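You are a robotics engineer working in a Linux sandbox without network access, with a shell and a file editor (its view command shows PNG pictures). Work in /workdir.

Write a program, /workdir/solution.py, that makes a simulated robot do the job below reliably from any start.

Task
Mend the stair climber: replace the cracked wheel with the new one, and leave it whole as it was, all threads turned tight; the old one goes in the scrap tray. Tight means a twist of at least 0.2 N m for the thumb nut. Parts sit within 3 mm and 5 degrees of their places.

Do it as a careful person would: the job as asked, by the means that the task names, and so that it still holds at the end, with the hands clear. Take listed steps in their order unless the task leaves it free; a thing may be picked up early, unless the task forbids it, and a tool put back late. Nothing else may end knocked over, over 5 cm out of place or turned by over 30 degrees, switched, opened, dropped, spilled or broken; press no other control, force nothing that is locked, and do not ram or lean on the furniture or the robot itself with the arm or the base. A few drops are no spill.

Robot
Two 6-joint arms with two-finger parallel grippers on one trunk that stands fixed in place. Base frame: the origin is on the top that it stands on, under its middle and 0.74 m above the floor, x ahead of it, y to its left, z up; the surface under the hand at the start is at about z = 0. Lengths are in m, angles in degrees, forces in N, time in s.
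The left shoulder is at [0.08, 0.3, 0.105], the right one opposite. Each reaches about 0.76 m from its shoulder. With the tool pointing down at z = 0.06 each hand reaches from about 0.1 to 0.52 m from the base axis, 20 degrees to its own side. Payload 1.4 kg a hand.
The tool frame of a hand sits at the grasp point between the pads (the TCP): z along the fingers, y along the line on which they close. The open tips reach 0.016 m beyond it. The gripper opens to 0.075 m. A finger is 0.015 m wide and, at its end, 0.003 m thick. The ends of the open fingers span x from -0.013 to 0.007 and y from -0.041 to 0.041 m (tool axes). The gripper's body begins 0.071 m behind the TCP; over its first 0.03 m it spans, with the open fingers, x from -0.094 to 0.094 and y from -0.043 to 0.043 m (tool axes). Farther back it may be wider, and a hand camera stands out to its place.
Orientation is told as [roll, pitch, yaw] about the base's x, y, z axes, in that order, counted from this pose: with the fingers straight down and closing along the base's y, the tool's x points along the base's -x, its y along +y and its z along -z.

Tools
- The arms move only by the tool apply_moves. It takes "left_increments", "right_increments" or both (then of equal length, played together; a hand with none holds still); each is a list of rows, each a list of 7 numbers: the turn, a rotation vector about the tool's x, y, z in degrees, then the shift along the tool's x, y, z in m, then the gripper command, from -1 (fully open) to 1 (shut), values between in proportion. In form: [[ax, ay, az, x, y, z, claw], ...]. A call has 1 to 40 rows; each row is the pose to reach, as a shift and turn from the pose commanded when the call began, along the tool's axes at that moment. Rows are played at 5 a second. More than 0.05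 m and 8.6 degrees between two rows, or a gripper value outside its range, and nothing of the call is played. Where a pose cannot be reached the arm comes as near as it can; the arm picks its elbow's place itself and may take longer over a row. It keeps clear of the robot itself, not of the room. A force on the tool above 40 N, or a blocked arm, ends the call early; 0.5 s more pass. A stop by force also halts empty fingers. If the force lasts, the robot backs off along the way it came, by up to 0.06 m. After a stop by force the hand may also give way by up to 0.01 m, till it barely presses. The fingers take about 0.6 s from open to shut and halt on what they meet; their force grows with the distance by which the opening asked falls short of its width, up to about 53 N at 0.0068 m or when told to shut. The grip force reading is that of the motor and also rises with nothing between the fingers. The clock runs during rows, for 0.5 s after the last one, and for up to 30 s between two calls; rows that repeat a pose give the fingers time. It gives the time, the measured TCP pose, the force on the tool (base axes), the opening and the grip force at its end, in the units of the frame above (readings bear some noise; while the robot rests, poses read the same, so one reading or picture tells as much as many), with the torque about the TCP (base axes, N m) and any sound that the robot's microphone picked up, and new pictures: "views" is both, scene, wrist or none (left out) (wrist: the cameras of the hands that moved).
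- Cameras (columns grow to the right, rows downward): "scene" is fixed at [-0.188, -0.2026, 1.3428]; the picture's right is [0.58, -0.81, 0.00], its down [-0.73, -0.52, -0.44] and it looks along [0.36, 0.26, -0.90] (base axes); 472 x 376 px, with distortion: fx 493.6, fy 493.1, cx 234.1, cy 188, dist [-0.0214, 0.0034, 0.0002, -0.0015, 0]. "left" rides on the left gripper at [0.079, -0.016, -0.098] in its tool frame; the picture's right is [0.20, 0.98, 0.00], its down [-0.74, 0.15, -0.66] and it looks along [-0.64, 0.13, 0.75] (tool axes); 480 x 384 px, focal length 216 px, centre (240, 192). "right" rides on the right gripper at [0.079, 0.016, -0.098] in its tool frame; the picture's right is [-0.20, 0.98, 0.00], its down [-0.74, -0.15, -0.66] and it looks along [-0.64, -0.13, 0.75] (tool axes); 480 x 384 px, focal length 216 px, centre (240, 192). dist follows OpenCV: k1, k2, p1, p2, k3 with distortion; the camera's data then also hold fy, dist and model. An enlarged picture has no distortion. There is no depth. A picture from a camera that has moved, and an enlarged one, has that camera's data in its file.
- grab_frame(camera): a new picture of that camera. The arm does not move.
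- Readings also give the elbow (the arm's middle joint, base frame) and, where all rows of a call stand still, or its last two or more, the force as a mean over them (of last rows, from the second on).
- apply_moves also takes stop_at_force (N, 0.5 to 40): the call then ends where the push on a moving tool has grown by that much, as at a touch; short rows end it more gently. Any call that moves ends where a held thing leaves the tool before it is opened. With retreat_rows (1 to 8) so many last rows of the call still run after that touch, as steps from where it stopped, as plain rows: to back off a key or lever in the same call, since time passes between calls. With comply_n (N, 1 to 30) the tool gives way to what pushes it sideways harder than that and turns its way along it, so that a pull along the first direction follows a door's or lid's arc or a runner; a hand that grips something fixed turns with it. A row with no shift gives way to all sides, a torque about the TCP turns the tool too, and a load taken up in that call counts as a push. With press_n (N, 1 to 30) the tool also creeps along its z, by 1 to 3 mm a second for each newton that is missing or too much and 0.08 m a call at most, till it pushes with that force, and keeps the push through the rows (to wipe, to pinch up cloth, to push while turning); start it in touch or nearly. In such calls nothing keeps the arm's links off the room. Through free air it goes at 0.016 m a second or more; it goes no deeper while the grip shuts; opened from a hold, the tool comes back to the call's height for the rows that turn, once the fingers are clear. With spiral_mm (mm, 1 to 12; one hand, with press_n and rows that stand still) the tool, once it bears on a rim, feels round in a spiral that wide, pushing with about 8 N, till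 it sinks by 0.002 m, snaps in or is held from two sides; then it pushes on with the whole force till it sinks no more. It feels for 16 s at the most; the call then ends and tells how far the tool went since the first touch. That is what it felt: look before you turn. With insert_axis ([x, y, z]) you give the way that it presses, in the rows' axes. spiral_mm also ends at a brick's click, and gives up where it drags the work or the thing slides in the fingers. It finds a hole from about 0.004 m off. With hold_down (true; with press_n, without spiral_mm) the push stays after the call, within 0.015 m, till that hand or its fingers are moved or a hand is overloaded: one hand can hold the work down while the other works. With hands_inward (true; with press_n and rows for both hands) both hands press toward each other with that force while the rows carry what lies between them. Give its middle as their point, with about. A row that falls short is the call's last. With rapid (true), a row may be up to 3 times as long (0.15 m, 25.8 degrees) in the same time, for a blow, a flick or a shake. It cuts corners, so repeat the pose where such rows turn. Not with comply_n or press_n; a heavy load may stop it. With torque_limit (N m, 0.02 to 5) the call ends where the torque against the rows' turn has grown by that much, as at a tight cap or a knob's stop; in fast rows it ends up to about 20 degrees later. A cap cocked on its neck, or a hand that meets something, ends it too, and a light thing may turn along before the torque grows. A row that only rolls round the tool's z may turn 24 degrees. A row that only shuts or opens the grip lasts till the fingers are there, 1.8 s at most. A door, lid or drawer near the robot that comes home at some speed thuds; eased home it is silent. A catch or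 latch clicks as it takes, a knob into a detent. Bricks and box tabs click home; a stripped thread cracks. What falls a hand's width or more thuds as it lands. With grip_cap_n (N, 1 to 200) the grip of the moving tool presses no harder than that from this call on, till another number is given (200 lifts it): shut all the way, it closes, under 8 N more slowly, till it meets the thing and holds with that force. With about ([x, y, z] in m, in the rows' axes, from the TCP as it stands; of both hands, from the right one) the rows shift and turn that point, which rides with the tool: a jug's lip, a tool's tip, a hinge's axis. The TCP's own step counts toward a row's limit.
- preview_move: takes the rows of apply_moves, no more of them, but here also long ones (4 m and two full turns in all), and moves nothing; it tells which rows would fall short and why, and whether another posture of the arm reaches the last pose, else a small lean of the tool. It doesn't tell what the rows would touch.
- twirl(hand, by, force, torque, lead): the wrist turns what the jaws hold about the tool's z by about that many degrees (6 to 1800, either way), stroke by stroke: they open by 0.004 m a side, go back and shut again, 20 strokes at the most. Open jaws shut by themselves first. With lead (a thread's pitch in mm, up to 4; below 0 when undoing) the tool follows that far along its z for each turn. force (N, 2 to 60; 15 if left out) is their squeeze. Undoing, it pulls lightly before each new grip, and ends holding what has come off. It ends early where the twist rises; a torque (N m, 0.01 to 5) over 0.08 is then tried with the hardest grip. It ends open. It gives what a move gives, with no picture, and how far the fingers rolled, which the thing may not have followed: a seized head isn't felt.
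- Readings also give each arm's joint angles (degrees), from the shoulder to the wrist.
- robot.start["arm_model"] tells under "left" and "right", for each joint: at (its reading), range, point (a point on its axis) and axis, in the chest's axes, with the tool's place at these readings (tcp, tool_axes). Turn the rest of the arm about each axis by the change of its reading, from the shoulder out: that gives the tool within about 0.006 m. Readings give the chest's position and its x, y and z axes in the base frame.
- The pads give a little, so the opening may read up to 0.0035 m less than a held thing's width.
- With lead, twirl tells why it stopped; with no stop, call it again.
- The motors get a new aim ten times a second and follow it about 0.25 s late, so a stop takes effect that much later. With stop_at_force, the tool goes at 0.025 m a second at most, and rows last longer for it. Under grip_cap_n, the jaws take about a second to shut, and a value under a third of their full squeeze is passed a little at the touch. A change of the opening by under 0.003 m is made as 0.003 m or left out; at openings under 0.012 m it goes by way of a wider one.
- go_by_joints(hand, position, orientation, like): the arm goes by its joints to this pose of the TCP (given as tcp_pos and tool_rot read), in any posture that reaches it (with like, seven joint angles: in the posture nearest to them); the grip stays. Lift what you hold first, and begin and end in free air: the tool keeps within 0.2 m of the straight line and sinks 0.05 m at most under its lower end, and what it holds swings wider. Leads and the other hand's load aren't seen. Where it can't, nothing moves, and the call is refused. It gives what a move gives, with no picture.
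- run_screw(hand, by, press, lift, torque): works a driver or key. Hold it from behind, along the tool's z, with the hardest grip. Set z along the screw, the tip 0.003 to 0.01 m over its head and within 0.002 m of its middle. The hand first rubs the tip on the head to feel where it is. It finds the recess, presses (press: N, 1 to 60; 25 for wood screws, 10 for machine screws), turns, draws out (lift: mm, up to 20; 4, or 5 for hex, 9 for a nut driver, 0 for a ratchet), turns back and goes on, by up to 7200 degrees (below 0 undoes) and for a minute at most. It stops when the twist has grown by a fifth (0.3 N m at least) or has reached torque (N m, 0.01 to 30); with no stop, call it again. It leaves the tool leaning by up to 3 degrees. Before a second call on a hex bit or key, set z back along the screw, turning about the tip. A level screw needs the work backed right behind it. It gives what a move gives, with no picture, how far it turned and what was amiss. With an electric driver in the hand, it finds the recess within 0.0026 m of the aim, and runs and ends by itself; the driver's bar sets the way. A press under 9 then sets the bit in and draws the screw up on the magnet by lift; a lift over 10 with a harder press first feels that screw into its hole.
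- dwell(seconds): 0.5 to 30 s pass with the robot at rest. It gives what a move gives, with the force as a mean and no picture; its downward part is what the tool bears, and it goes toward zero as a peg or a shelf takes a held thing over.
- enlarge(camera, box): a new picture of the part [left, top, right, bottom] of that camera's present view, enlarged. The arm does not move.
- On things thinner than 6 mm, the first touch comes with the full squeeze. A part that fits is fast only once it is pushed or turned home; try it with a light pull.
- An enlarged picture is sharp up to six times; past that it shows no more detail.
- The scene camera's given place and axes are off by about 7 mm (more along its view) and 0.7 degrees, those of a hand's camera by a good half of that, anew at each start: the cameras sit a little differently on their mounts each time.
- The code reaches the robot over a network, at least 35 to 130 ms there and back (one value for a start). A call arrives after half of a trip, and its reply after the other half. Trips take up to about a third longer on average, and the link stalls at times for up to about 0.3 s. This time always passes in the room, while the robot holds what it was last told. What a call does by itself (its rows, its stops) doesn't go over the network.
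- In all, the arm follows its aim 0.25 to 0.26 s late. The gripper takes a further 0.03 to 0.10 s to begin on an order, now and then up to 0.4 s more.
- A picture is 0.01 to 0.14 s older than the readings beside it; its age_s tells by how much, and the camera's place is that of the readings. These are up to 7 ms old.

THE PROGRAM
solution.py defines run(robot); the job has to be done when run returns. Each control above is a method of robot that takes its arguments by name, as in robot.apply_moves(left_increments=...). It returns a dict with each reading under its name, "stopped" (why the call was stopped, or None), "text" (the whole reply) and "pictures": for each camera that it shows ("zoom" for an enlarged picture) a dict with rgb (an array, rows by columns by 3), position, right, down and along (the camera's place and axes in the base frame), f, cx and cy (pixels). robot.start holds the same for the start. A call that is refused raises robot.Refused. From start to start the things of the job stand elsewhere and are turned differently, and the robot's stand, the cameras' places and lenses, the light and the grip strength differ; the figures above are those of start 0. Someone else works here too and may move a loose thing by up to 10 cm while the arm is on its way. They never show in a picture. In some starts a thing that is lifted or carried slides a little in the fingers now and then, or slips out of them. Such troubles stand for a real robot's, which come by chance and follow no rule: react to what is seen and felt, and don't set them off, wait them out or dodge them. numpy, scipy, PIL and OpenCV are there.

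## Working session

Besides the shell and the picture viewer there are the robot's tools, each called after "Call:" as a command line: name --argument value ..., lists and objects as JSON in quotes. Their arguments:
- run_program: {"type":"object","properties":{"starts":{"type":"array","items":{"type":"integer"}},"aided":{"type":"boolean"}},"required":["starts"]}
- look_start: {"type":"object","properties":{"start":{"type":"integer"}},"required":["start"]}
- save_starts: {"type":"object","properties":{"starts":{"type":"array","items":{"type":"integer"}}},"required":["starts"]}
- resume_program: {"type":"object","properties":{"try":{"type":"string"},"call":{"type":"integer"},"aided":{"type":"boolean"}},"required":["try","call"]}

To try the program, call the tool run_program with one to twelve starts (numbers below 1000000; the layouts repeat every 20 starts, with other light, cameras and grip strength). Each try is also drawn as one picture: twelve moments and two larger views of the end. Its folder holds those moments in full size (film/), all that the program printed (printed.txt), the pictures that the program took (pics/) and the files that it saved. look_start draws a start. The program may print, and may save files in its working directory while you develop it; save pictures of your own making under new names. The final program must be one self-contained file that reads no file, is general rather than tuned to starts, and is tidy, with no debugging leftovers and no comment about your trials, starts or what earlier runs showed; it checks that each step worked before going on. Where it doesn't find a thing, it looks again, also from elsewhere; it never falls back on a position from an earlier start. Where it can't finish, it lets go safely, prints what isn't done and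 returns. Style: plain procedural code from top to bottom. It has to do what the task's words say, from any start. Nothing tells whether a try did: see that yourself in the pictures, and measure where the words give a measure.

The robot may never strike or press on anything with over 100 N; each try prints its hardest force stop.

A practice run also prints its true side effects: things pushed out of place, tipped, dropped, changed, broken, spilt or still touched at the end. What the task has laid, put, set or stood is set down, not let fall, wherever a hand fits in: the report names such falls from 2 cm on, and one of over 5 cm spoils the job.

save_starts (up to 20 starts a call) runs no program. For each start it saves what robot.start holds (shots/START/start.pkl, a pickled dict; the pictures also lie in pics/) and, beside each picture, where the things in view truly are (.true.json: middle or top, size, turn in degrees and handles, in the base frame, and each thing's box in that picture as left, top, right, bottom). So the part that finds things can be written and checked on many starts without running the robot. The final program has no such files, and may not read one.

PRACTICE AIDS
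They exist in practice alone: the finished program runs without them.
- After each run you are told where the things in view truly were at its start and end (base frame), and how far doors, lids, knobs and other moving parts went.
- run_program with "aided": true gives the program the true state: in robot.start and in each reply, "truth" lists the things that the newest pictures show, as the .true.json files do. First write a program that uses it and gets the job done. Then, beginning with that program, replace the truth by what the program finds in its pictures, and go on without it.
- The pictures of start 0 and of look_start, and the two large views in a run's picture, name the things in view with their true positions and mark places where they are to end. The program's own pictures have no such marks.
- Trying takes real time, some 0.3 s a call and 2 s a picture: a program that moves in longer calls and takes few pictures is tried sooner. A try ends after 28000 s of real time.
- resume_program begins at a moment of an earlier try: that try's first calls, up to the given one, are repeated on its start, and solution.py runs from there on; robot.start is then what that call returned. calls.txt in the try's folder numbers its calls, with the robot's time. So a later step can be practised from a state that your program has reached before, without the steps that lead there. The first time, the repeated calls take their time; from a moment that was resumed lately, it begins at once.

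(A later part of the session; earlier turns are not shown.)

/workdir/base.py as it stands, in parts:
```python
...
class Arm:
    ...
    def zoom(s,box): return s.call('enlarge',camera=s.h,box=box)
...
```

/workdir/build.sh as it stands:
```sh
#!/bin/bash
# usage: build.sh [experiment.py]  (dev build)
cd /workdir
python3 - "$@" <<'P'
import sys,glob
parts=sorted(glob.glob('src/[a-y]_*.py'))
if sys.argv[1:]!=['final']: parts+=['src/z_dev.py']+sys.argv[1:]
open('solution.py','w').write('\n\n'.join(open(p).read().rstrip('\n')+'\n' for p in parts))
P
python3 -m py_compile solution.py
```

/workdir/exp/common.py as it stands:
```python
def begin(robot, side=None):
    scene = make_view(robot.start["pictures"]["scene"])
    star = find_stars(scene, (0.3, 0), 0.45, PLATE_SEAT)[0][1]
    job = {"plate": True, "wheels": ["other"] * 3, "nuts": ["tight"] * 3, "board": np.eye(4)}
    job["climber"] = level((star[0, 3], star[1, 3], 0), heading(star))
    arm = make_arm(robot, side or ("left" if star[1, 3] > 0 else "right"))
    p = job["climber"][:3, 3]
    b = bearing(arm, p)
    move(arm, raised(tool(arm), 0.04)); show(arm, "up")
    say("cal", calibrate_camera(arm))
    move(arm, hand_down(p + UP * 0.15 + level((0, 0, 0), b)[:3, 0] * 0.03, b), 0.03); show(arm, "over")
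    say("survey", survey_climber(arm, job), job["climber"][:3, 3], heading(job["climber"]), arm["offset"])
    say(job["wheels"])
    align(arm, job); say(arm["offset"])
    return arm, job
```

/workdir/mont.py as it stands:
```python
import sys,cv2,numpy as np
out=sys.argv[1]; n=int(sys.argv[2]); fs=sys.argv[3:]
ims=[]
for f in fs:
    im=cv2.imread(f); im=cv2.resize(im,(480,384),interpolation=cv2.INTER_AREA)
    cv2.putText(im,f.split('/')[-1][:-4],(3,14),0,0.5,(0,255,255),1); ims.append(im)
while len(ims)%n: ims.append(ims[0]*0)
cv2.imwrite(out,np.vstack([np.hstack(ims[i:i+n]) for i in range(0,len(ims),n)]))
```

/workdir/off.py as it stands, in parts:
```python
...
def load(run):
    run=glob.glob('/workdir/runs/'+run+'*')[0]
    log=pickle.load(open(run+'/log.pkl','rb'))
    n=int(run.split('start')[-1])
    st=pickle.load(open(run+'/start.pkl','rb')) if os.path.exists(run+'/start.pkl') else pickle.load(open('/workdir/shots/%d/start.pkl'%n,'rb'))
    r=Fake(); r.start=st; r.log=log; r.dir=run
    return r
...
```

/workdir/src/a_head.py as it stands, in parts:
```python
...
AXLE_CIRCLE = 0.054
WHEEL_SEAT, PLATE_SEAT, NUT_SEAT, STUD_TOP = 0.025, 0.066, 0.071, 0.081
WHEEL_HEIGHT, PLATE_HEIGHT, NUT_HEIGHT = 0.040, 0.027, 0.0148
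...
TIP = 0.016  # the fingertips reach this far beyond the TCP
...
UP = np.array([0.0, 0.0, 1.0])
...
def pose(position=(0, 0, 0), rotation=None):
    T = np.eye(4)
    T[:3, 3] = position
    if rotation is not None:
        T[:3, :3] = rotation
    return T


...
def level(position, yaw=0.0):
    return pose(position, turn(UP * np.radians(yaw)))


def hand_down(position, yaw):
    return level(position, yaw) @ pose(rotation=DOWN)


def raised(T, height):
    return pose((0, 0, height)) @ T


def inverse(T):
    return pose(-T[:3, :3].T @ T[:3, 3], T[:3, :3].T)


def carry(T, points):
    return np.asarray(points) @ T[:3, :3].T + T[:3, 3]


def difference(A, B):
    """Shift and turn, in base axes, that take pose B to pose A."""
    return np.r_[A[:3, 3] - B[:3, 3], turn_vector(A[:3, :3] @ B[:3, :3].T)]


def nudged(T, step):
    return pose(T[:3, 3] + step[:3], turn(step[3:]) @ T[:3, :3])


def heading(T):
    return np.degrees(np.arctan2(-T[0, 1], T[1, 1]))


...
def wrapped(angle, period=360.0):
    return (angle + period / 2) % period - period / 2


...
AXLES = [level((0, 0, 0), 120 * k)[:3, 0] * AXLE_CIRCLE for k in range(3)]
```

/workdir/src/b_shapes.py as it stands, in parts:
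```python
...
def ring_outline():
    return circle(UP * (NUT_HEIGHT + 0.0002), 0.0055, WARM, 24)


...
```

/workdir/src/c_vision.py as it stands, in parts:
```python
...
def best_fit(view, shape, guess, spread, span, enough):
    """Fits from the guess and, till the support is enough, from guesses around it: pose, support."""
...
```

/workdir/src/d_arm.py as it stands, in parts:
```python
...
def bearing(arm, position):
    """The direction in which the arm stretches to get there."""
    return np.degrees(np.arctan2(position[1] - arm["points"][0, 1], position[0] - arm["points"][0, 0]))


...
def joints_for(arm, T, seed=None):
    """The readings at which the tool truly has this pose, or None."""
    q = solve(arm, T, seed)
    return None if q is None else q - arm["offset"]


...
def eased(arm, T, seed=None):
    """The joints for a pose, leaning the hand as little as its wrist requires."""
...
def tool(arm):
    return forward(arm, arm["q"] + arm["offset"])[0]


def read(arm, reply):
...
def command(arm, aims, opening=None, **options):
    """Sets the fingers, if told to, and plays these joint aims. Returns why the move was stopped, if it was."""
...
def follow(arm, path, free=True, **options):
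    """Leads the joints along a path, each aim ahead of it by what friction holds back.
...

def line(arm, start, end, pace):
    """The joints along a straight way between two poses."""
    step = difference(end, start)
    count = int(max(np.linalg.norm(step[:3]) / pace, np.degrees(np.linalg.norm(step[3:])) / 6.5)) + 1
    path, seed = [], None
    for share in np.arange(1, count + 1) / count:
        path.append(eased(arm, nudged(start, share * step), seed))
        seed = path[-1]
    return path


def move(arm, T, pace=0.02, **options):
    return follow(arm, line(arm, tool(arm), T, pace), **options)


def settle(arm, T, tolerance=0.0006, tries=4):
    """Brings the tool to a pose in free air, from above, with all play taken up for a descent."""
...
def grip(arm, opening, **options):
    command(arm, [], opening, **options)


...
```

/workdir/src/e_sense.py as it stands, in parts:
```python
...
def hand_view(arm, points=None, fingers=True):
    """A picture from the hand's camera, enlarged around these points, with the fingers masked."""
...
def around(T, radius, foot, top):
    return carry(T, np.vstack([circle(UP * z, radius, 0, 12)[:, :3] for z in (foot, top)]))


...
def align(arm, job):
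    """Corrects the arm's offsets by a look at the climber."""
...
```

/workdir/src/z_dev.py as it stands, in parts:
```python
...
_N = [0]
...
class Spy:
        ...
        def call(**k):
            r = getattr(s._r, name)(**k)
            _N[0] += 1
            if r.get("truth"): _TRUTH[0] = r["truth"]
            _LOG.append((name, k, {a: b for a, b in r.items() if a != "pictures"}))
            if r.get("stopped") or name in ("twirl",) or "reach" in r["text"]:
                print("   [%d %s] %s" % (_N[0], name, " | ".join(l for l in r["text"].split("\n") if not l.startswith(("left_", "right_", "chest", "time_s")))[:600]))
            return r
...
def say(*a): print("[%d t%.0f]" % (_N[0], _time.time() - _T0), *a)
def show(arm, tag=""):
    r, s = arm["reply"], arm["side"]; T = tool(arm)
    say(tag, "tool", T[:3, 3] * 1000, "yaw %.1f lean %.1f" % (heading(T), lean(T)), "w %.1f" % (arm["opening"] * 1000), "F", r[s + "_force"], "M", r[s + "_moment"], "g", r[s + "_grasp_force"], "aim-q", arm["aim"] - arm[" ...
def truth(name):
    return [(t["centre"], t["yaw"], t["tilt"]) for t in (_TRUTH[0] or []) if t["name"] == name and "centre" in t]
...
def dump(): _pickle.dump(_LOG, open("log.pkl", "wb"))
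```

View /workdir/tmp/m.png

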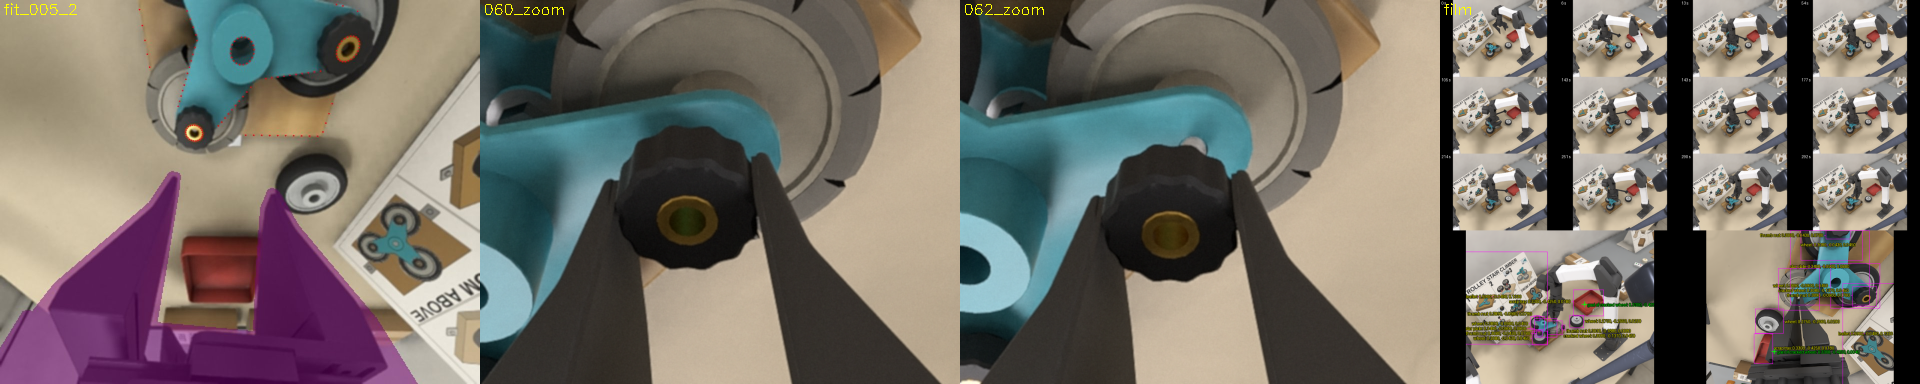

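View /workdir/tmp/s.png

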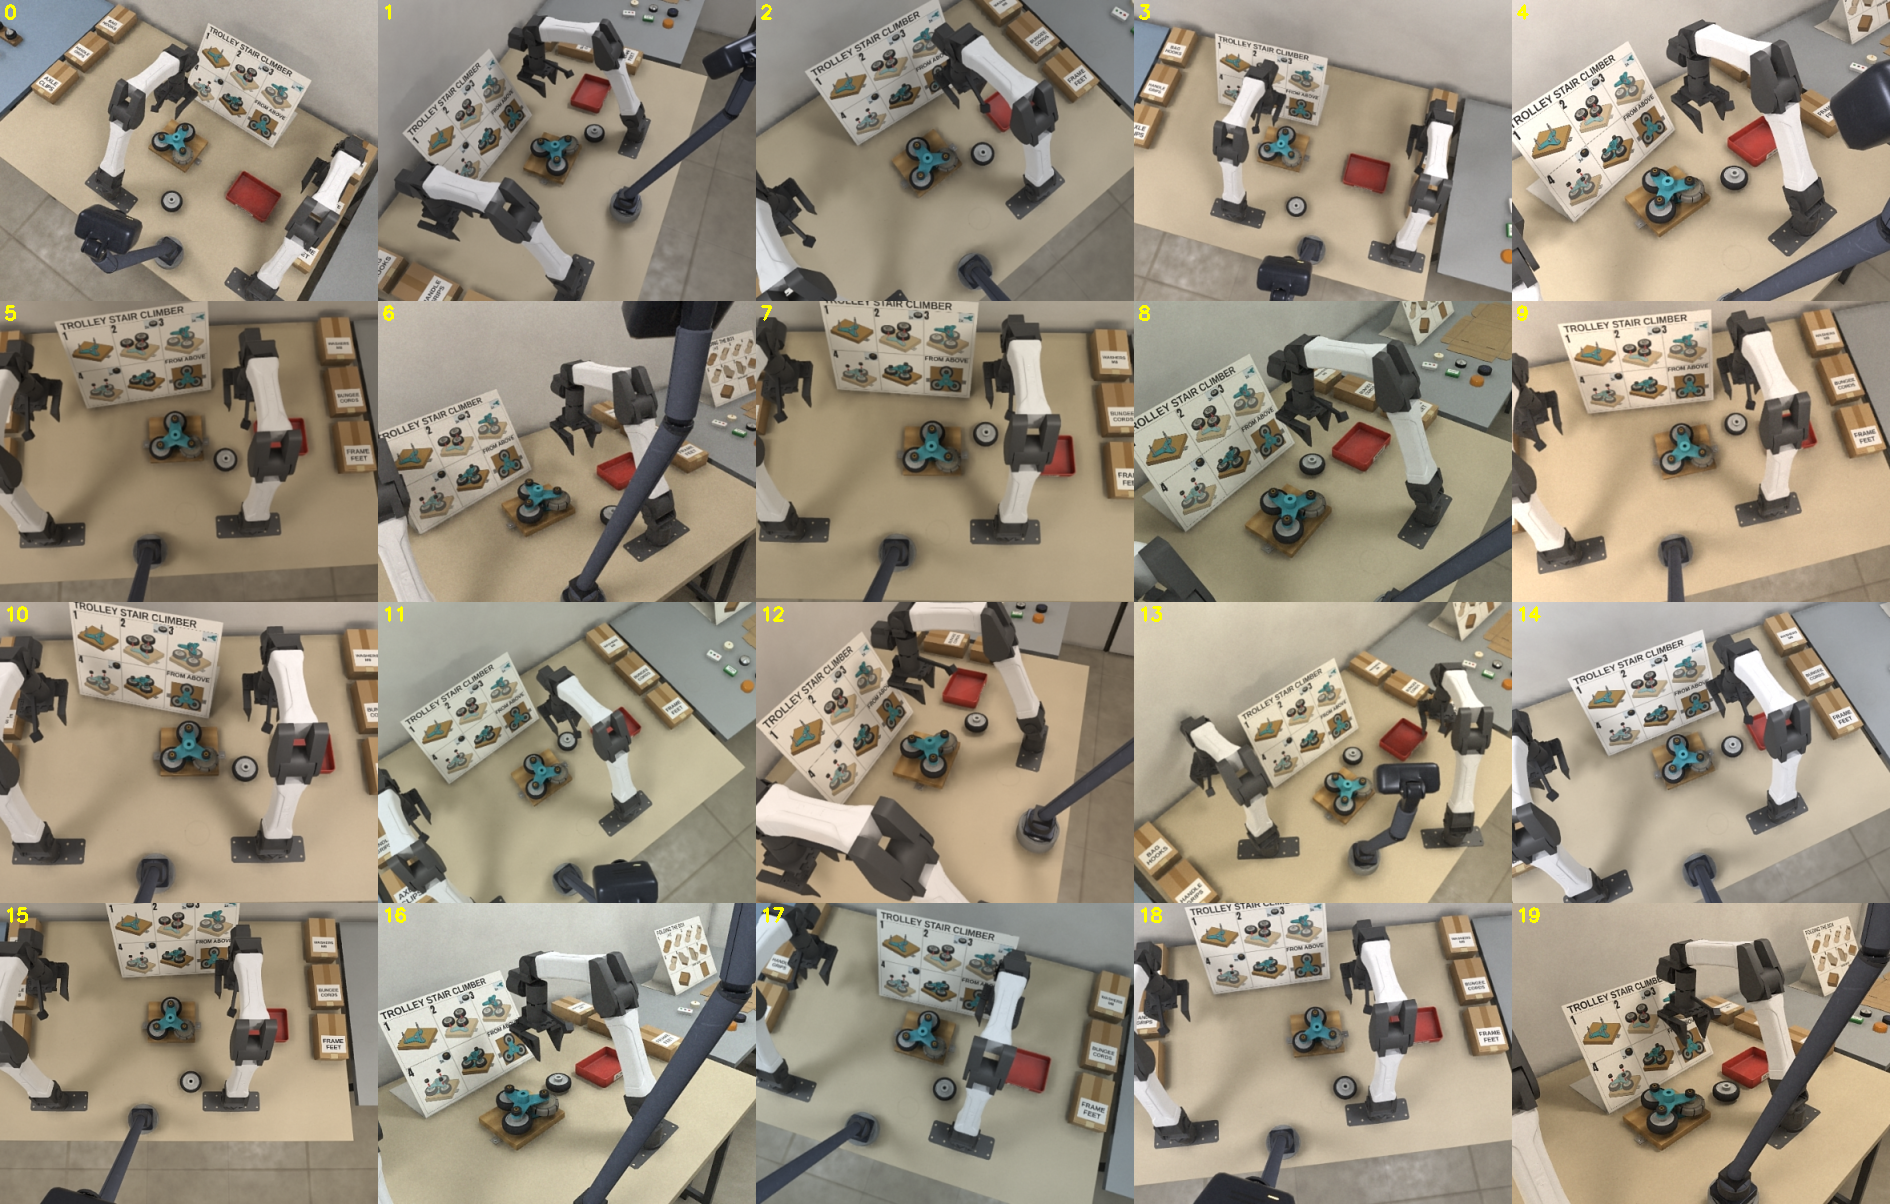

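```bash
cd /workdir && sed -i 's/0.025, 0.066, 0.071, 0.081/0.025, 0.066, 0.071, 0.078/' src/a_head.py && cat > exp/e3.py <<'EOF'
def roll_path(arm, centre, yaws, rises):
    path, seed = [], None
    for yaw, rise in zip(yaws, rises):
        seed = joints_for(arm, hand_down(centre + UP * rise, yaw), seed); path.append(seed)
    return path
def ends(arm, c):
    b = bearing(arm, c); out = []
    for s in (-1, 1):
        a = 112
        while abs(joints_for(arm, hand_down(c, b + s * a))[5]) > 112: a -= 2
        out.append(b + s * a)
    return out
def nuts(): return [t for t in truth("thumb nut") if t[0][2] != 0.078 or t[1] != -90]
def see_held(arm, guess):
    T = tool(arm) @ guess
    view = hand_view(arm, around(T, 0.02, 0, 0.015))
    seen, s = best_fit(view, lambda e: ring_outline(), T, [0.003, 0.003, 0.003, 0.5, 0.5, 0.1], 0.006, 0.7)
    return inverse(tool(arm)) @ seen
def run(robot):
    robot = Spy(robot)
    arm, job = begin(robot)
    k = job["axle"]
    nut = carry(job["climber"], AXLES[k] + UP * NUT_SEAT)
    c = nut + UP * (TIP + 0.003)
    lo, hi = ends(arm, c); say(lo, hi)
    T = hand_down(c, lo)
    move(arm, raised(T, 0.022), opening=0.042); align(arm, job)
    settle(arm, raised(T, 0.018)); align(arm, job)
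    follow(arm, line(arm, tool(arm), T, 0.004)); align(arm, job)
    grip(arm, 0.0); align(arm, job)
    g = see_held(arm, inverse(tool(arm)) @ pose(nut)); say("ring vs axis", 1000 * ((tool(arm) @ g)[:3, 3] - nut))
    job["nuts"][k] = "other"
    def undo(c):
        z0 = tool(arm)[2, 3]
        yaws = np.linspace(lo, hi, 12)[1:]
        follow(arm, roll_path(arm, c, yaws, np.linspace(0, 0.006, 11)), free=False, opening=0.0, rapid=True)
        return tool(arm)[2, 3] - z0 > 0.0035
    for i in range(16):
        if undo(c): break
        c = c + UP * 0.0006
        yaws = np.linspace(hi, lo, 12)[1:]
        follow(arm, roll_path(arm, c, yaws, yaws * 0), opening=0.042, rapid=True)
    show(arm, "free"); say(nuts(), i)
    def put(d, push=0.005):
        global g
        move(arm, hand_down(nut + UP * 0.033, hi), 0.005); align(arm, job)
        g = see_held(arm, inverse(tool(arm)) @ pose(tool(arm)[:3, 3] - UP * 0.019))
        def goal(z): return hand_down(nut + UP * z + d - hand_down((0, 0, 0), hi)[:3, :3] @ g[:3, 3], hi)
        for j in range(3):
            settle(arm, goal(0.009), 0.0005); align(arm, job)
            e = (tool(arm) @ g)[:3, 3] - nut
            if np.linalg.norm((e - d)[:2]) < 0.0006: break
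        say("PUT", d * 1000, "g", g[:3, 3] * 1000, "hover", e * 1000)
        follow(arm, line(arm, tool(arm), goal(0.006 - push), 0.002), free=False); align(arm, job); show(arm, "pressed"); say("nut at", 1000 * ((tool(arm) @ g)[:3, 3] - nut), nuts())
        return goal(0.006)[:3, 3]
    n0 = int(robot.start["pictures"]["scene"]["f"] * 10) % 2
    for d in ([0, 0], [1, 0], [0, 1], [-1.5, 0], [0, -1.5], [2, 2], [0, 0]):
        c = put(np.array([*d, 0]) * 0.001)
        yaws = np.linspace(hi, lo, 25)[1:]
        follow(arm, roll_path(arm, c, yaws, yaws * 0 - 0.005), free=False, rapid=True); show(arm, "turned in"); say(nuts())
        z0 = tool(arm)[2, 3]
        follow(arm, line(arm, tool(arm), hand_down(c + UP * 0.007, lo), 0.004), free=False); say("RESULT", d, "pull rose %.1f" % (1000 * (tool(arm)[2, 3] - z0)), nuts())
        if tool(arm)[2, 3] - z0 < 0.0035:
            follow(arm, line(arm, tool(arm), hand_down(c, lo), 0.004), free=False)
            ok = undo(c); say("undone", ok, nuts())
            if not ok:
                yaws = np.linspace(hi, lo, 12)[1:]
                follow(arm, roll_path(arm, c, yaws, yaws * 0), opening=0.042, rapid=True); say("again", undo(c), nuts())
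        else:
            move(arm, raised(tool(arm), 0.01))
    dump()
EOF
sed -i 's/level((0, 0, 0), b)\[:3, 0\] \* 0.03/level((0, 0, 0), b)[:3, 0] * -0.005/' exp/common.py; ./build.sh exp/common.py exp/e3.py
```

```text
(no output)
```

Call:
run_program --starts '[4,0]' --aided true

```text
start 4: the program crashed; ended at 158 s after 72 calls; force stops 0; side effects: sw nut is still touched; picture: runs/014_start4/film.png
truly, at the start (base frame, m): wheel middle [0.275, -0.266, 0.02], turned 58.0 degrees; wheel middle [0.389, -0.09, 0.045], turned -90.0 degrees; wheel middle [0.308, -0.043, 0.045], turned -90.0 degrees; star plate middle [0.348, -0.09, 0.08], turned -90.0 degrees; thumb nut middle [0.389, -0.09, 0.078], turned -90.0 degrees; thumb nut middle [0.308, -0.043, 0.078], turned -90.0 degrees; thumb nut middle [0.308, -0.137, 0.078], turned -90.0 degrees; cracked wheel middle [0.308, -0.137, 0.045], turned -90.0 degrees; scrap tray top [0.33, -0.425, 0.004], turned -90.0 degrees; scrap tray middle [0.33, -0.425, 0.018], turned -90.0 degrees; stock carton middle [0.475, 0.475, 0.025], turned -91.0 degrees; stock carton middle [0.285, 0.475, 0.025], turned -89.0 degrees; leaflet middle [0.59, -0.049, 0.133], turned -76.0 degrees; stock carton middle [0.665, 0.475, 0.025], turned -89.0 degrees; stock carton middle [0.475, -0.655, 0.025], turned -89.0 degrees; stock carton middle [0.285, -0.655, 0.025], turned -91.0 degrees
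truly, at the end (base frame, m): wheel middle [0.275, -0.266, 0.02], turned 58.0 degrees; wheel middle [0.389, -0.09, 0.045], turned -90.0 degrees; wheel middle [0.308, -0.043, 0.045], turned -90.0 degrees; star plate middle [0.349, -0.09, 0.08], turned -90.0 degrees; thumb nut middle [0.389, -0.09, 0.078], turned -90.0 degrees; thumb nut middle [0.308, -0.043, 0.078], turned -90.0 degrees; thumb nut middle [0.311, -0.139, 0.1], turned -20.0 degrees; cracked wheel middle [0.308, -0.137, 0.045], turned -90.0 degrees; scrap tray top [0.33, -0.425, 0.004], turned -90.0 degrees; stock carton middle [0.475, 0.475, 0.025], turned -91.0 degrees; stock carton middle [0.285, 0.475, 0.025], turned -89.0 degrees; leaflet middle [0.59, -0.049, 0.133], turned -76.0 degrees; scrap tray middle [0.33, -0.425, 0.018], turned -90.0 degrees; stock carton middle [0.665, 0.475, 0.025], turned -89.0 degrees
.47 -0.51] t 105.8
[47 t111] nut at [-0.08  0.08  6.51] [([0.308, -0.137, 0.084], -21.0, 0)]
[48 t119] turned in tool [ 295.01 -138.51   95.4 ] yaw -76.4 lean 0.4 w 24.3 F [0.6, 0.1, 5.2] M [-0.22, -0.11, 0.03] g 51.6 aim-q [-0.2  -0.25  1.24 -1.3  -0.02  1.37] t 111.8
[48 t119] [([0.308, -0.137, 0.084], 117.0, 0)]
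[49 t122] RESULT [0, 0] pull rose 0.1 [([0.308, -0.137, 0.084], 117.0, 0)]
[51 t128] undone False [([0.308, -0.137, 0.086], -20.0, 0)]
[53 t135] again True [([0.31, -0.139, 0.089], -157.0, 1)]
[55 t139]   fit support 0.84 [-0.66  0.08  1.08] [ 0.03  0.17 -0.13]
[56 t139]   fit support 0.88 [-1.84  1.45  0.04] [-0.01  0.03  0.  ]
[59 t146]   fit support 0.85 [ 0.47 -0.31 -0.57] [-0.1  -0.05  0.  ]
[63 t156]   fit support 0.82 [-0.15  0.33 -0.22] [0.03 0.05 0.01]
[67 t165]   fit support 0.83 [-0.15  0.08  0.13] [ 0.06 -0.05  0.05]
[67 t165] PUT [1. 0. 0.] g [-2.47 -0.25 18.94] hover [1.24 0.36 9.08]
[69 t169]   fit support 0.81 [ 1.06 -0.98 -0.29] [ 0.08 -0.04 -0.17]
[69 t169] pressed tool [ 299.5  -140.81   98.47] yaw 146.4 lean 0.7 w 24.8 F [0.8, 0.8, 7.4] M [-0.03, 0.09, -0.06] g 51.7 aim-q [ 0.18  0.86  1.51 -1.48 -0.11 -0.34] t 149.5
[69 t169] nut at [1.21 0.37 8.52] [([0.31, -0.137, 0.087], -156.0, 1)]
[70 t177] turned in tool [ 296.58 -140.97   98.11] yaw -76.6 lean 0.4 w 24.7 F [1.9, 0.5, 4.9] M [-0.04, 0.01, 0.03] g 51.5 aim-q [ 0.22 -0.01  1.51 -1.9   0.69  1.61] t 155.5
[70 t177] [([0.31, -0.14, 0.087], -19.0, 1)]
[71 t179] RESULT [1, 0] pull rose 4.1 [([0.312, -0.139, 0.092], -20.0, 1)]
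Traceback (most recent call last):
  File "solution.py", line 856, in run
    c = put(np.array([*d, 0]) * 0.001)
  File "solution.py", line 844, in put
    move(arm, hand_down(nut + UP * 0.033, hi), 0.005); align(arm, job)
    ~~~~^^^^^^^^^^^^^^^^^^^^^^^^^^^^^^^^^^^^^^^^^^^^^
  File "solution.py", line 619, in move
    return follow(arm, line(arm, tool(arm), T, pace), **options)
                       ~~~~^^^^^^^^^^^^^^^^^^^^^^^^^
  File "solution.py", line 613, in line
    path.append(eased(arm, nudged(start, share * step), seed))
                ~~~~~^^^^^^^^^^^^^^^^^^^^^^^^^^^^^^^^^^^^^^^^
  File "solution.py", line 553, in eased
    raise Trouble("a place is out of the arm's reach")
<run_path>.Trouble: a place is out of the arm's reach

start 0: the program crashed; ended at 171 s after 77 calls; force stops 0; side effects: sw nut is still touched; picture: runs/014_start0/film.png
truly, at the start (base frame, m): wheel middle [0.15, 0.097, 0.02], turned 31.0 degrees; wheel middle [0.389, 0.21, 0.045], turned -90.0 degrees; wheel middle [0.308, 0.257, 0.045], turned -90.0 degrees; star plate middle [0.348, 0.21, 0.08], turned -90.0 degrees; thumb nut middle [0.389, 0.21, 0.078], turned -90.0 degrees; thumb nut middle [0.308, 0.257, 0.078], turned -90.0 degrees; thumb nut middle [0.308, 0.163, 0.078], turned -90.0 degrees; cracked wheel middle [0.308, 0.163, 0.045], turned -90.0 degrees; scrap tray top [0.33, -0.125, 0.004], turned -90.0 degrees; stock carton middle [0.475, -0.355, 0.025], turned -89.0 degrees; stock carton middle [0.285, -0.355, 0.025], turned -91.0 degrees; scrap tray middle [0.33, -0.125, 0.018], turned -90.0 degrees; stock carton middle [0.665, -0.355, 0.025], turned -91.0 degrees; leaflet middle [0.645, 0.123, 0.133], turned -91.0 degrees
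truly, at the end (base frame, m): wheel middle [0.15, 0.097, 0.02], turned 31.0 degrees; wheel middle [0.389, 0.21, 0.045], turned -90.0 degrees; wheel middle [0.308, 0.257, 0.045], turned -90.0 degrees; star plate middle [0.349, 0.21, 0.08], turned -90.0 degrees; thumb nut middle [0.389, 0.21, 0.078], turned -90.0 degrees; thumb nut middle [0.308, 0.257, 0.078], turned -90.0 degrees; thumb nut middle [0.31, 0.158, 0.101], turned 78.0 degrees; cracked wheel middle [0.308, 0.163, 0.045], turned -90.0 degrees; scrap tray top [0.33, -0.125, 0.004], turned -90.0 degrees; stock carton middle [0.475, -0.355, 0.025], turned -89.0 degrees; stock carton middle [0.285, -0.355, 0.025], turned -91.0 degrees; scrap tray middle [0.33, -0.125, 0.018], turned -90.0 degrees; stock carton middle [0.665, -0.355, 0.025], turned -91.0 degrees; leaflet middle [0.645, 0.123, 0.133], turned -91.0 degrees
 24.4 F [1.0, 0.2, 9.2] M [0.11, 0.07, -0.04] g 52.7 aim-q [ 0.04  1.21  1.88 -2.19  0.13  0.5 ] t 127.0
[55 t143] nut at [-0.98  0.14  7.66] [([0.307, 0.162, 0.088], -58.0, 3)]
[56 t152] turned in tool [288.51 154.65 100.04] yaw -143.2 lean 0.7 w 24.4 F [-0.6, -2.5, 4.2] M [-0.05, 0.1, 0.07] g 52.8 aim-q [-0.6   0.26  1.56 -0.52 -0.1  -1.41] t 133.1
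[56 t152] [([0.312, 0.156, 0.088], 79.0, 3)]
[57 t154] RESULT [0, 0] pull rose 3.4 [([0.313, 0.155, 0.091], 78.0, 3)]
[59 t162] undone True [([0.306, 0.16, 0.093], -59.0, 2)]
[61 t164]   fit support 0.73 [0.96 1.13 0.89] [-0.17  0.06  0.25]
[62 t165]   fit support 0.96 [ 0.23  3.49 -1.04] [-0.07  0.03 -0.  ]
[67 t180]   fit support 0.72 [-0.85 -0.86 -0.68] [ 0.2   0.04 -0.16]
[70 t188]   fit support 0.74 [-0.54 -0.48 -0.07] [ 0.01 -0.1  -0.21]
[72 t193]   fit support 0.71 [0.01 0.05 0.17] [0.07 0.05 0.02]
[72 t193] PUT [1. 0. 0.] g [-3.4   0.44 20.06] hover [0.59 0.28 8.83]
[74 t197]   fit support 0.72 [ 0.14  0.19 -0.28] [-0.11  0.01  0.01]
[74 t197] pressed tool [290.38 153.68  98.27] yaw 80.1 lean 0.1 w 24.3 F [1.3, 1.0, 9.4] M [0.12, 0.11, 0.05] g 52.9 aim-q [ 0.06  1.28  1.82 -2.    0.    0.05] t 162.1
[74 t197] nut at [0.3  0.18 7.22] [([0.308, 0.161, 0.088], -58.0, 2)]
[75 t206] turned in tool [288.95 154.86  99.93] yaw -143.6 lean 0.7 w 24.3 F [1.1, -2.3, 5.8] M [0.01, 0.1, 0.06] g 53.0 aim-q [-0.49  0.44  1.3  -0.51  0.02 -0.92] t 168.2
[75 t206] [([0.313, 0.156, 0.088], 78.0, 3)]
[76 t209] RESULT [1, 0] pull rose 3.8 [([0.312, 0.156, 0.092], 78.0, 2)]
Traceback (most recent call last):
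  File "solution.py", line 856, in run
    c = put(np.array([*d, 0]) * 0.001)
  File "solution.py", line 844, in put
    move(arm, hand_down(nut + UP * 0.033, hi), 0.005); align(arm, job)
    ~~~~^^^^^^^^^^^^^^^^^^^^^^^^^^^^^^^^^^^^^^^^^^^^^
  File "solution.py", line 619, in move
    return follow(arm, line(arm, tool(arm), T, pace), **options)
                       ~~~~^^^^^^^^^^^^^^^^^^^^^^^^^
  File "solution.py", line 613, in line
    path.append(eased(arm, nudged(start, share * step), seed))
                ~~~~~^^^^^^^^^^^^^^^^^^^^^^^^^^^^^^^^^^^^^^^^
  File "solution.py", line 553, in eased
    raise Trouble("a place is out of the arm's reach")
<run_path>.Trouble: a place is out of the arm's reach
```

```bash
cd /workdir && for s in 4 0; do grep -v "fit support" runs/014_start$s/printed.txt | sed -n '7,14p' | cut -c1-190; done; python3 mont.py tmp/m.png 4 $(ls runs/014_start4/fit_*.jpg | tail -7 | head -4) $(ls runs/014_start0/fit_*.jpg | tail -5 | sed -n '1p;2p;4p;5p')
```

```text
[6 t7] -77.82776733494474 146.17223266505528
[18 t22] ring vs axis [-0.09 -0.45 -0.76]
[37 t94] free tool [ 299.7  -143.25  102.37] yaw 144.4 lean 0.3 w 24.3 F [1.9, 1.8, 0.4] M [0.0, -0.05, -0.05] g 51.8 aim-q [ 0.37 -1.15  1.22  0.45 -0.32 -1.52] t 94.3
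[37 t94] [([0.308, -0.139, 0.09], -23.0, 1)] 9
[45 t108] PUT [0. 0. 0.] g [-1.56 -0.27 18.58] hover [-0.26 -0.01 10.05]
[47 t111] pressed tool [ 297.66 -140.47   96.09] yaw 146.1 lean 0.1 w 24.3 F [0.1, 1.1, 9.3] M [0.04, 0.16, -0.06] g 52.2 aim-q [-0.06  1.    1.83 -1.84  0.47 -0.51] t 105.8
[47 t111] nut at [-0.08  0.08  6.51] [([0.308, -0.137, 0.084], -21.0, 0)]
[48 t119] turned in tool [ 295.01 -138.51   95.4 ] yaw -76.4 lean 0.4 w 24.3 F [0.6, 0.1, 5.2] M [-0.22, -0.11, 0.03] g 51.6 aim-q [-0.2  -0.25  1.24 -1.3  -0.02  1.37] t 111.8
[6 t6] -143.85402850115722 80.14597149884278
[16 t18] ring vs axis [-0.41 -0.46 -0.94]
[35 t92] free tool [288.55 157.63 102.01] yaw 78.4 lean 1.2 w 24.4 F [2.6, -0.4, 1.1] M [0.06, -0.06, -0.05] g 52.9 aim-q [-0.35 -0.85  1.1   0.19 -0.63  1.57] t 91.0
[35 t92] [([0.299, 0.166, 0.091], -59.0, 1)] 9
[53 t140] PUT [0. 0. 0.] g [-3.01  0.32 19.73] hover [-1.18  0.29  7.82]
[55 t143] pressed tool [289.16 154.07  98.39] yaw 80.3 lean 0.2 w 24.4 F [1.0, 0.2, 9.2] M [0.11, 0.07, -0.04] g 52.7 aim-q [ 0.04  1.21  1.88 -2.19  0.13  0.5 ] t 127.0
[55 t143] nut at [-0.98  0.14  7.66] [([0.307, 0.162, 0.088], -58.0, 3)]
[56 t152] turned in tool [288.51 154.65 100.04] yaw -143.2 lean 0.7 w 24.4 F [-0.6, -2.5, 4.2] M [-0.05, 0.1, 0.07] g 52.8 aim-q [-0.6   0.26  1.56 -0.52 -0.1  -1.41] t 133.1
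```

View /workdir/tmp/m.png

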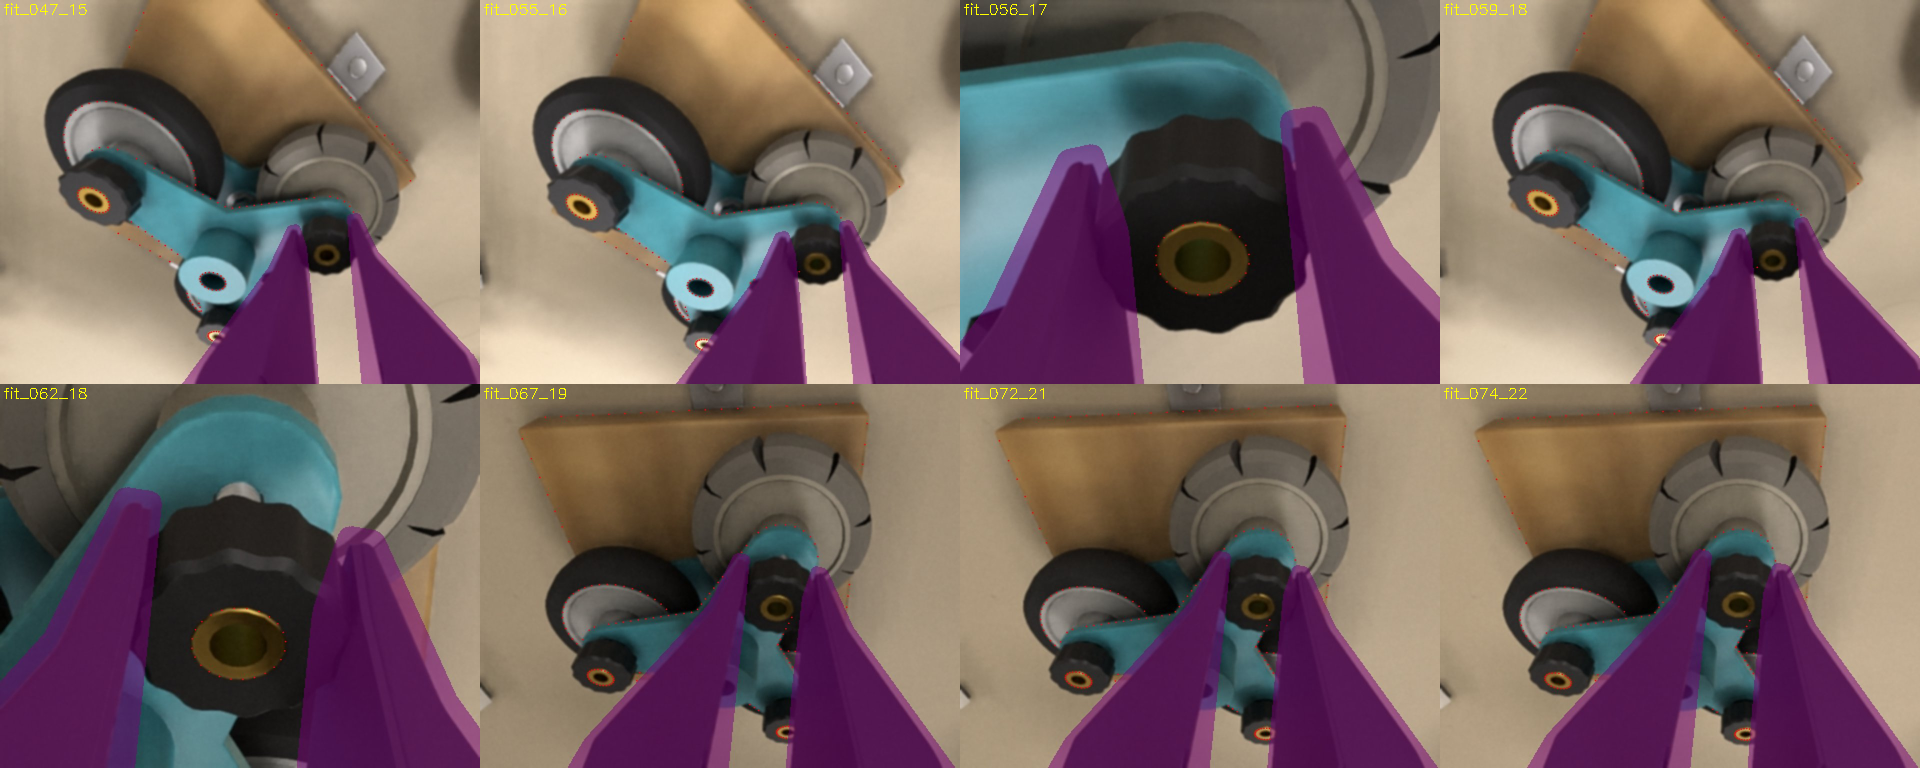

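```bash
cd /workdir && python3 - <<'P'
import cv2,glob,numpy as np
fs=['runs/012_start4/pics/016_zoom.png',sorted(glob.glob('runs/014_start0/pics/*zoom.png'))[-5]]
ims=[]
for f,(x,y) in zip(fs,((245,205),(240,230))):
    im=cv2.imread(f)[max(0,y-130):y+130,x-130:x+130]; im=(255*(im/255.)**0.55).astype(np.uint8)
    ims.append(cv2.resize(im,(780,780),interpolation=cv2.INTER_CUBIC))
cv2.imwrite('tmp/m.png',np.hstack(ims)); print(fs)
P
```

```text
['runs/012_start4/pics/016_zoom.png', 'runs/014_start0/pics/082_zoom.png']
```

View /workdir/tmp/m.png

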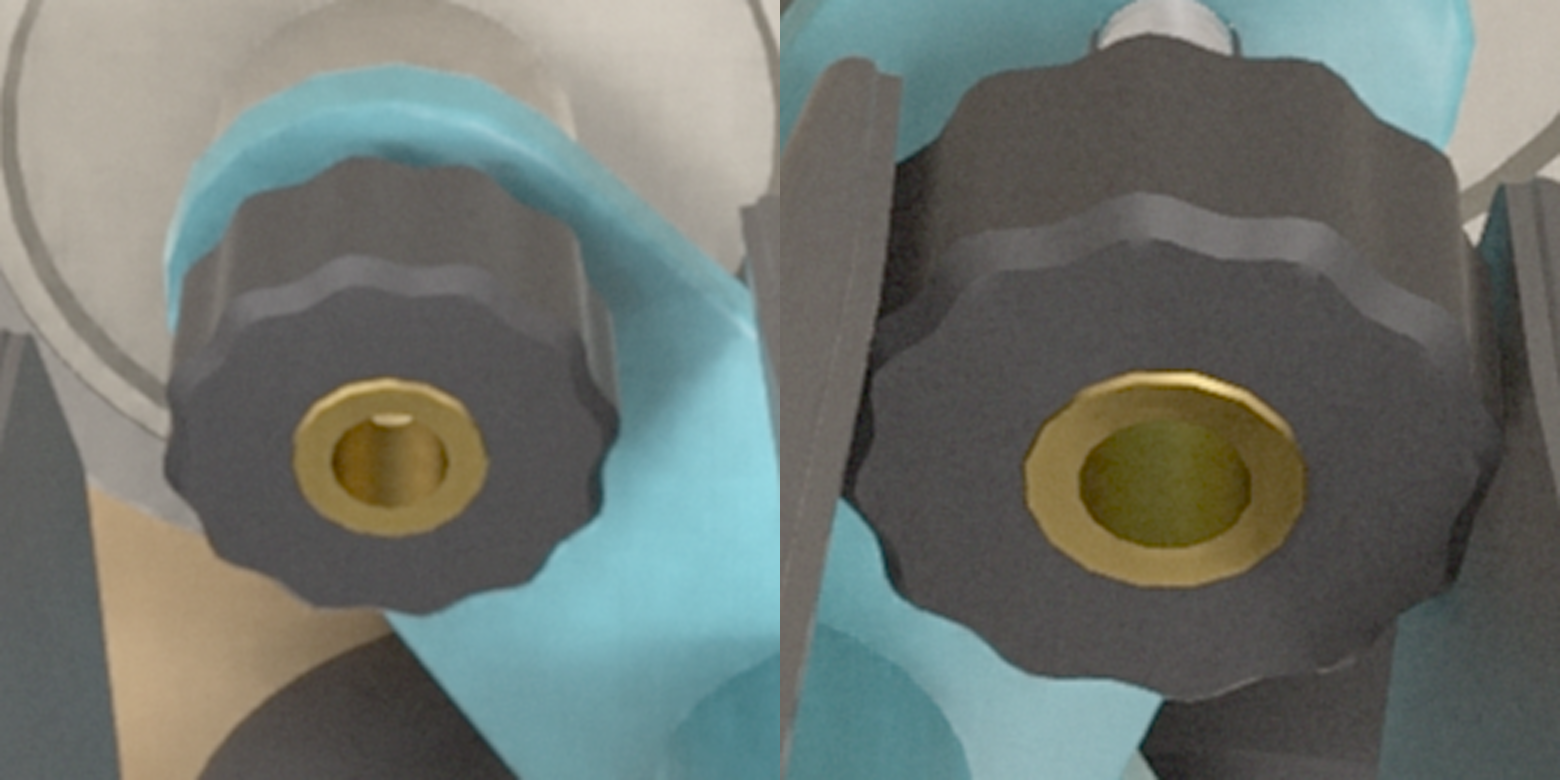

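```bash
cd /workdir && sed -i 's/0.025, 0.066, 0.071, 0.078/0.025, 0.066, 0.071, 0.080/' src/a_head.py && sed -i 's/0.0002), 0.0055, WARM/0.0002), 0.00545, WARM/' src/b_shapes.py && python3 - <<'P'
s=open('src/d_arm.py').read()
old=s[s.index('def line('):s.index('def move(')]
new='''def line(arm, start, end, pace):
    """The joints along a straight way between two poses, rolling the way that the wrist allows."""
    first, last = (bearing(arm, T[:3, 3]) + wrapped(heading(T) - bearing(arm, T[:3, 3])) for T in (start, end))
    step = difference(nudged(end, np.r_[0, 0, 0, UP * np.radians(first - last)]), start)
    count = int(max(np.linalg.norm(step[:3]) / pace, np.hypot(last - first, np.degrees(np.linalg.norm(step[3:]))) / 7)) + 1
    path = [None]
    for share in np.arange(1, count + 1) / count:
        T = nudged(nudged(start, share * step), np.r_[0, 0, 0, UP * np.radians(last - first) * share])
        path.append(eased(arm, T, path[-1]))
    return path[1:]


'''
s=s.replace(old,new)
open('src/d_arm.py','w').write(s)
s=open('src/z_dev.py').read()
s+='''def checkpoint(tag, **state):
    """Call right after a move; resume at the printed call."""
    import copy
    def strip(o):
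        if isinstance(o, dict): return {k: strip(v) for k, v in o.items() if k not in ("robot",)}
        return o
    robots = []
    def walk(o, seen):
        if isinstance(o, dict) and id(o) not in seen:
            seen.add(id(o))
            if "robot" in o: robots.append((o, o["robot"])); o["robot"] = None
            for v in o.values(): walk(v, seen)
        elif isinstance(o, list):
            for v in o: walk(v, seen)
    walk(state, set())
    _pickle.dump((_N[0], state), open("ck_%s.pkl" % tag, "wb"))
    for o, r in robots: o["robot"] = r
    say("CHECKPOINT", tag, "call", _N[0])
def restore(path, robot):
    n, state = _pickle.load(open(path, "rb")); _N[0] = n
    def walk(o, seen):
        if isinstance(o, dict) and id(o) not in seen:
            seen.add(id(o))
            if "robot" in o: o["robot"] = robot
            for v in o.values(): walk(v, seen)
        elif isinstance(o, list):
            for v in o: walk(v, seen)
    walk(state, set())
    return state
'''
open('src/z_dev.py','w').write(s)
s=open('exp/e3.py').read()
head=s[:s.index('def run(')]
open('exp/nutlib.py','w').write(head+'''
def swing(arm, axis, z, yaw_to, dz, step=20, centre=False, **options):
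    T = tool(arm); b = bearing(arm, axis); y0 = b + wrapped(heading(T) - b)
    n = int(abs(yaw_to - y0) / step) + 1; o = (T[:3, 3] - axis) * [1, 1, 0]; path = [arm["q"]]
    for share in np.arange(1, n + 1) / n:
        a = (yaw_to - y0) * share
        p = axis * [1, 1, 0] + carry(level((0, 0, 0), a), o) * (1 - share * centre) + UP * (z + dz * share)
        path.append(joints_for(arm, hand_down(p, y0 + a), path[-1]))
    return follow(arm, path[1:], free=centre, **options)
''')
P
cat > exp/e4.py <<'EOF'
def run(robot):
    robot = Spy(robot)
    arm, job = begin(robot)
    k = job["axle"]
    nut = carry(job["climber"], AXLES[k] + UP * NUT_SEAT)
    c = nut + UP * (TIP + 0.003); z = c[2]
    lo, hi = ends(arm, c); say(lo, hi)
    T = hand_down(c, lo)
    move(arm, raised(T, 0.022), opening=0.042); align(arm, job)
    follow(arm, line(arm, tool(arm), T, 0.004)); align(arm, job); say("miss", (tool(arm)[:3, 3] - c) * 1000)
    job["nuts"][k] = "other"
    def undo(z):
        z0 = tool(arm)[2, 3]
        swing(arm, nut, z, hi, 0.006, opening=0.0, rapid=True)
        return tool(arm)[2, 3] - z0 > 0.0035
    for i in range(16):
        if undo(z): break
        z += 0.00062
        swing(arm, nut, z, lo, 0, centre=True, opening=0.042, rapid=True); align(arm, job); say("miss", (tool(arm)[:3, 3] - [*c[:2], z]) * 1000)
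    show(arm, "free"); say(nuts(), i, (tool(arm)[:3, 3] - c) * 1000)
    checkpoint("free", arm=arm, job=job, nut=nut, lo=lo, hi=hi)
    def put(d):
        move(arm, hand_down(nut + UP * 0.035, hi), 0.005); align(arm, job)
        g = see_held(arm, inverse(tool(arm)) @ pose(tool(arm)[:3, 3] - UP * 0.019))
        def goal(z): return hand_down(nut + UP * z + d - hand_down((0, 0, 0), hi)[:3, :3] @ g[:3, 3], hi)
        settle(arm, goal(0.012), 0.001, 2); align(arm, job)
        follow(arm, line(arm, tool(arm), goal(0.007), 0.002), free=False); align(arm, job); show(arm, "pressed"); say("PUT", d, "g", g[:3, 3] * 1000, "nut at", 1000 * ((tool(arm) @ g)[:3, 3] - nut), nuts())
        command(arm, [arm["aim"]] * 2, press_n=6, spiral_mm=4); print(arm["reply"]["text"].split("\n")[-3:]); align(arm, job); show(arm, "spiral"); say("nut at", 1000 * ((tool(arm) @ g)[:3, 3] - nut), nuts())
    for d in ([1.5, 0], [0, -1.5], [-2, 1], [0, 0]):
        put(np.array([*d, 0]) * 0.001)
        arm["aim"] = arm["q"]
        move(arm, raised(tool(arm), 0.008), 0.004, free=False); say(nuts())
    dump()
EOF
./build.sh exp/common.py exp/nutlib.py exp/e4.py
```

```text
(no output)
```

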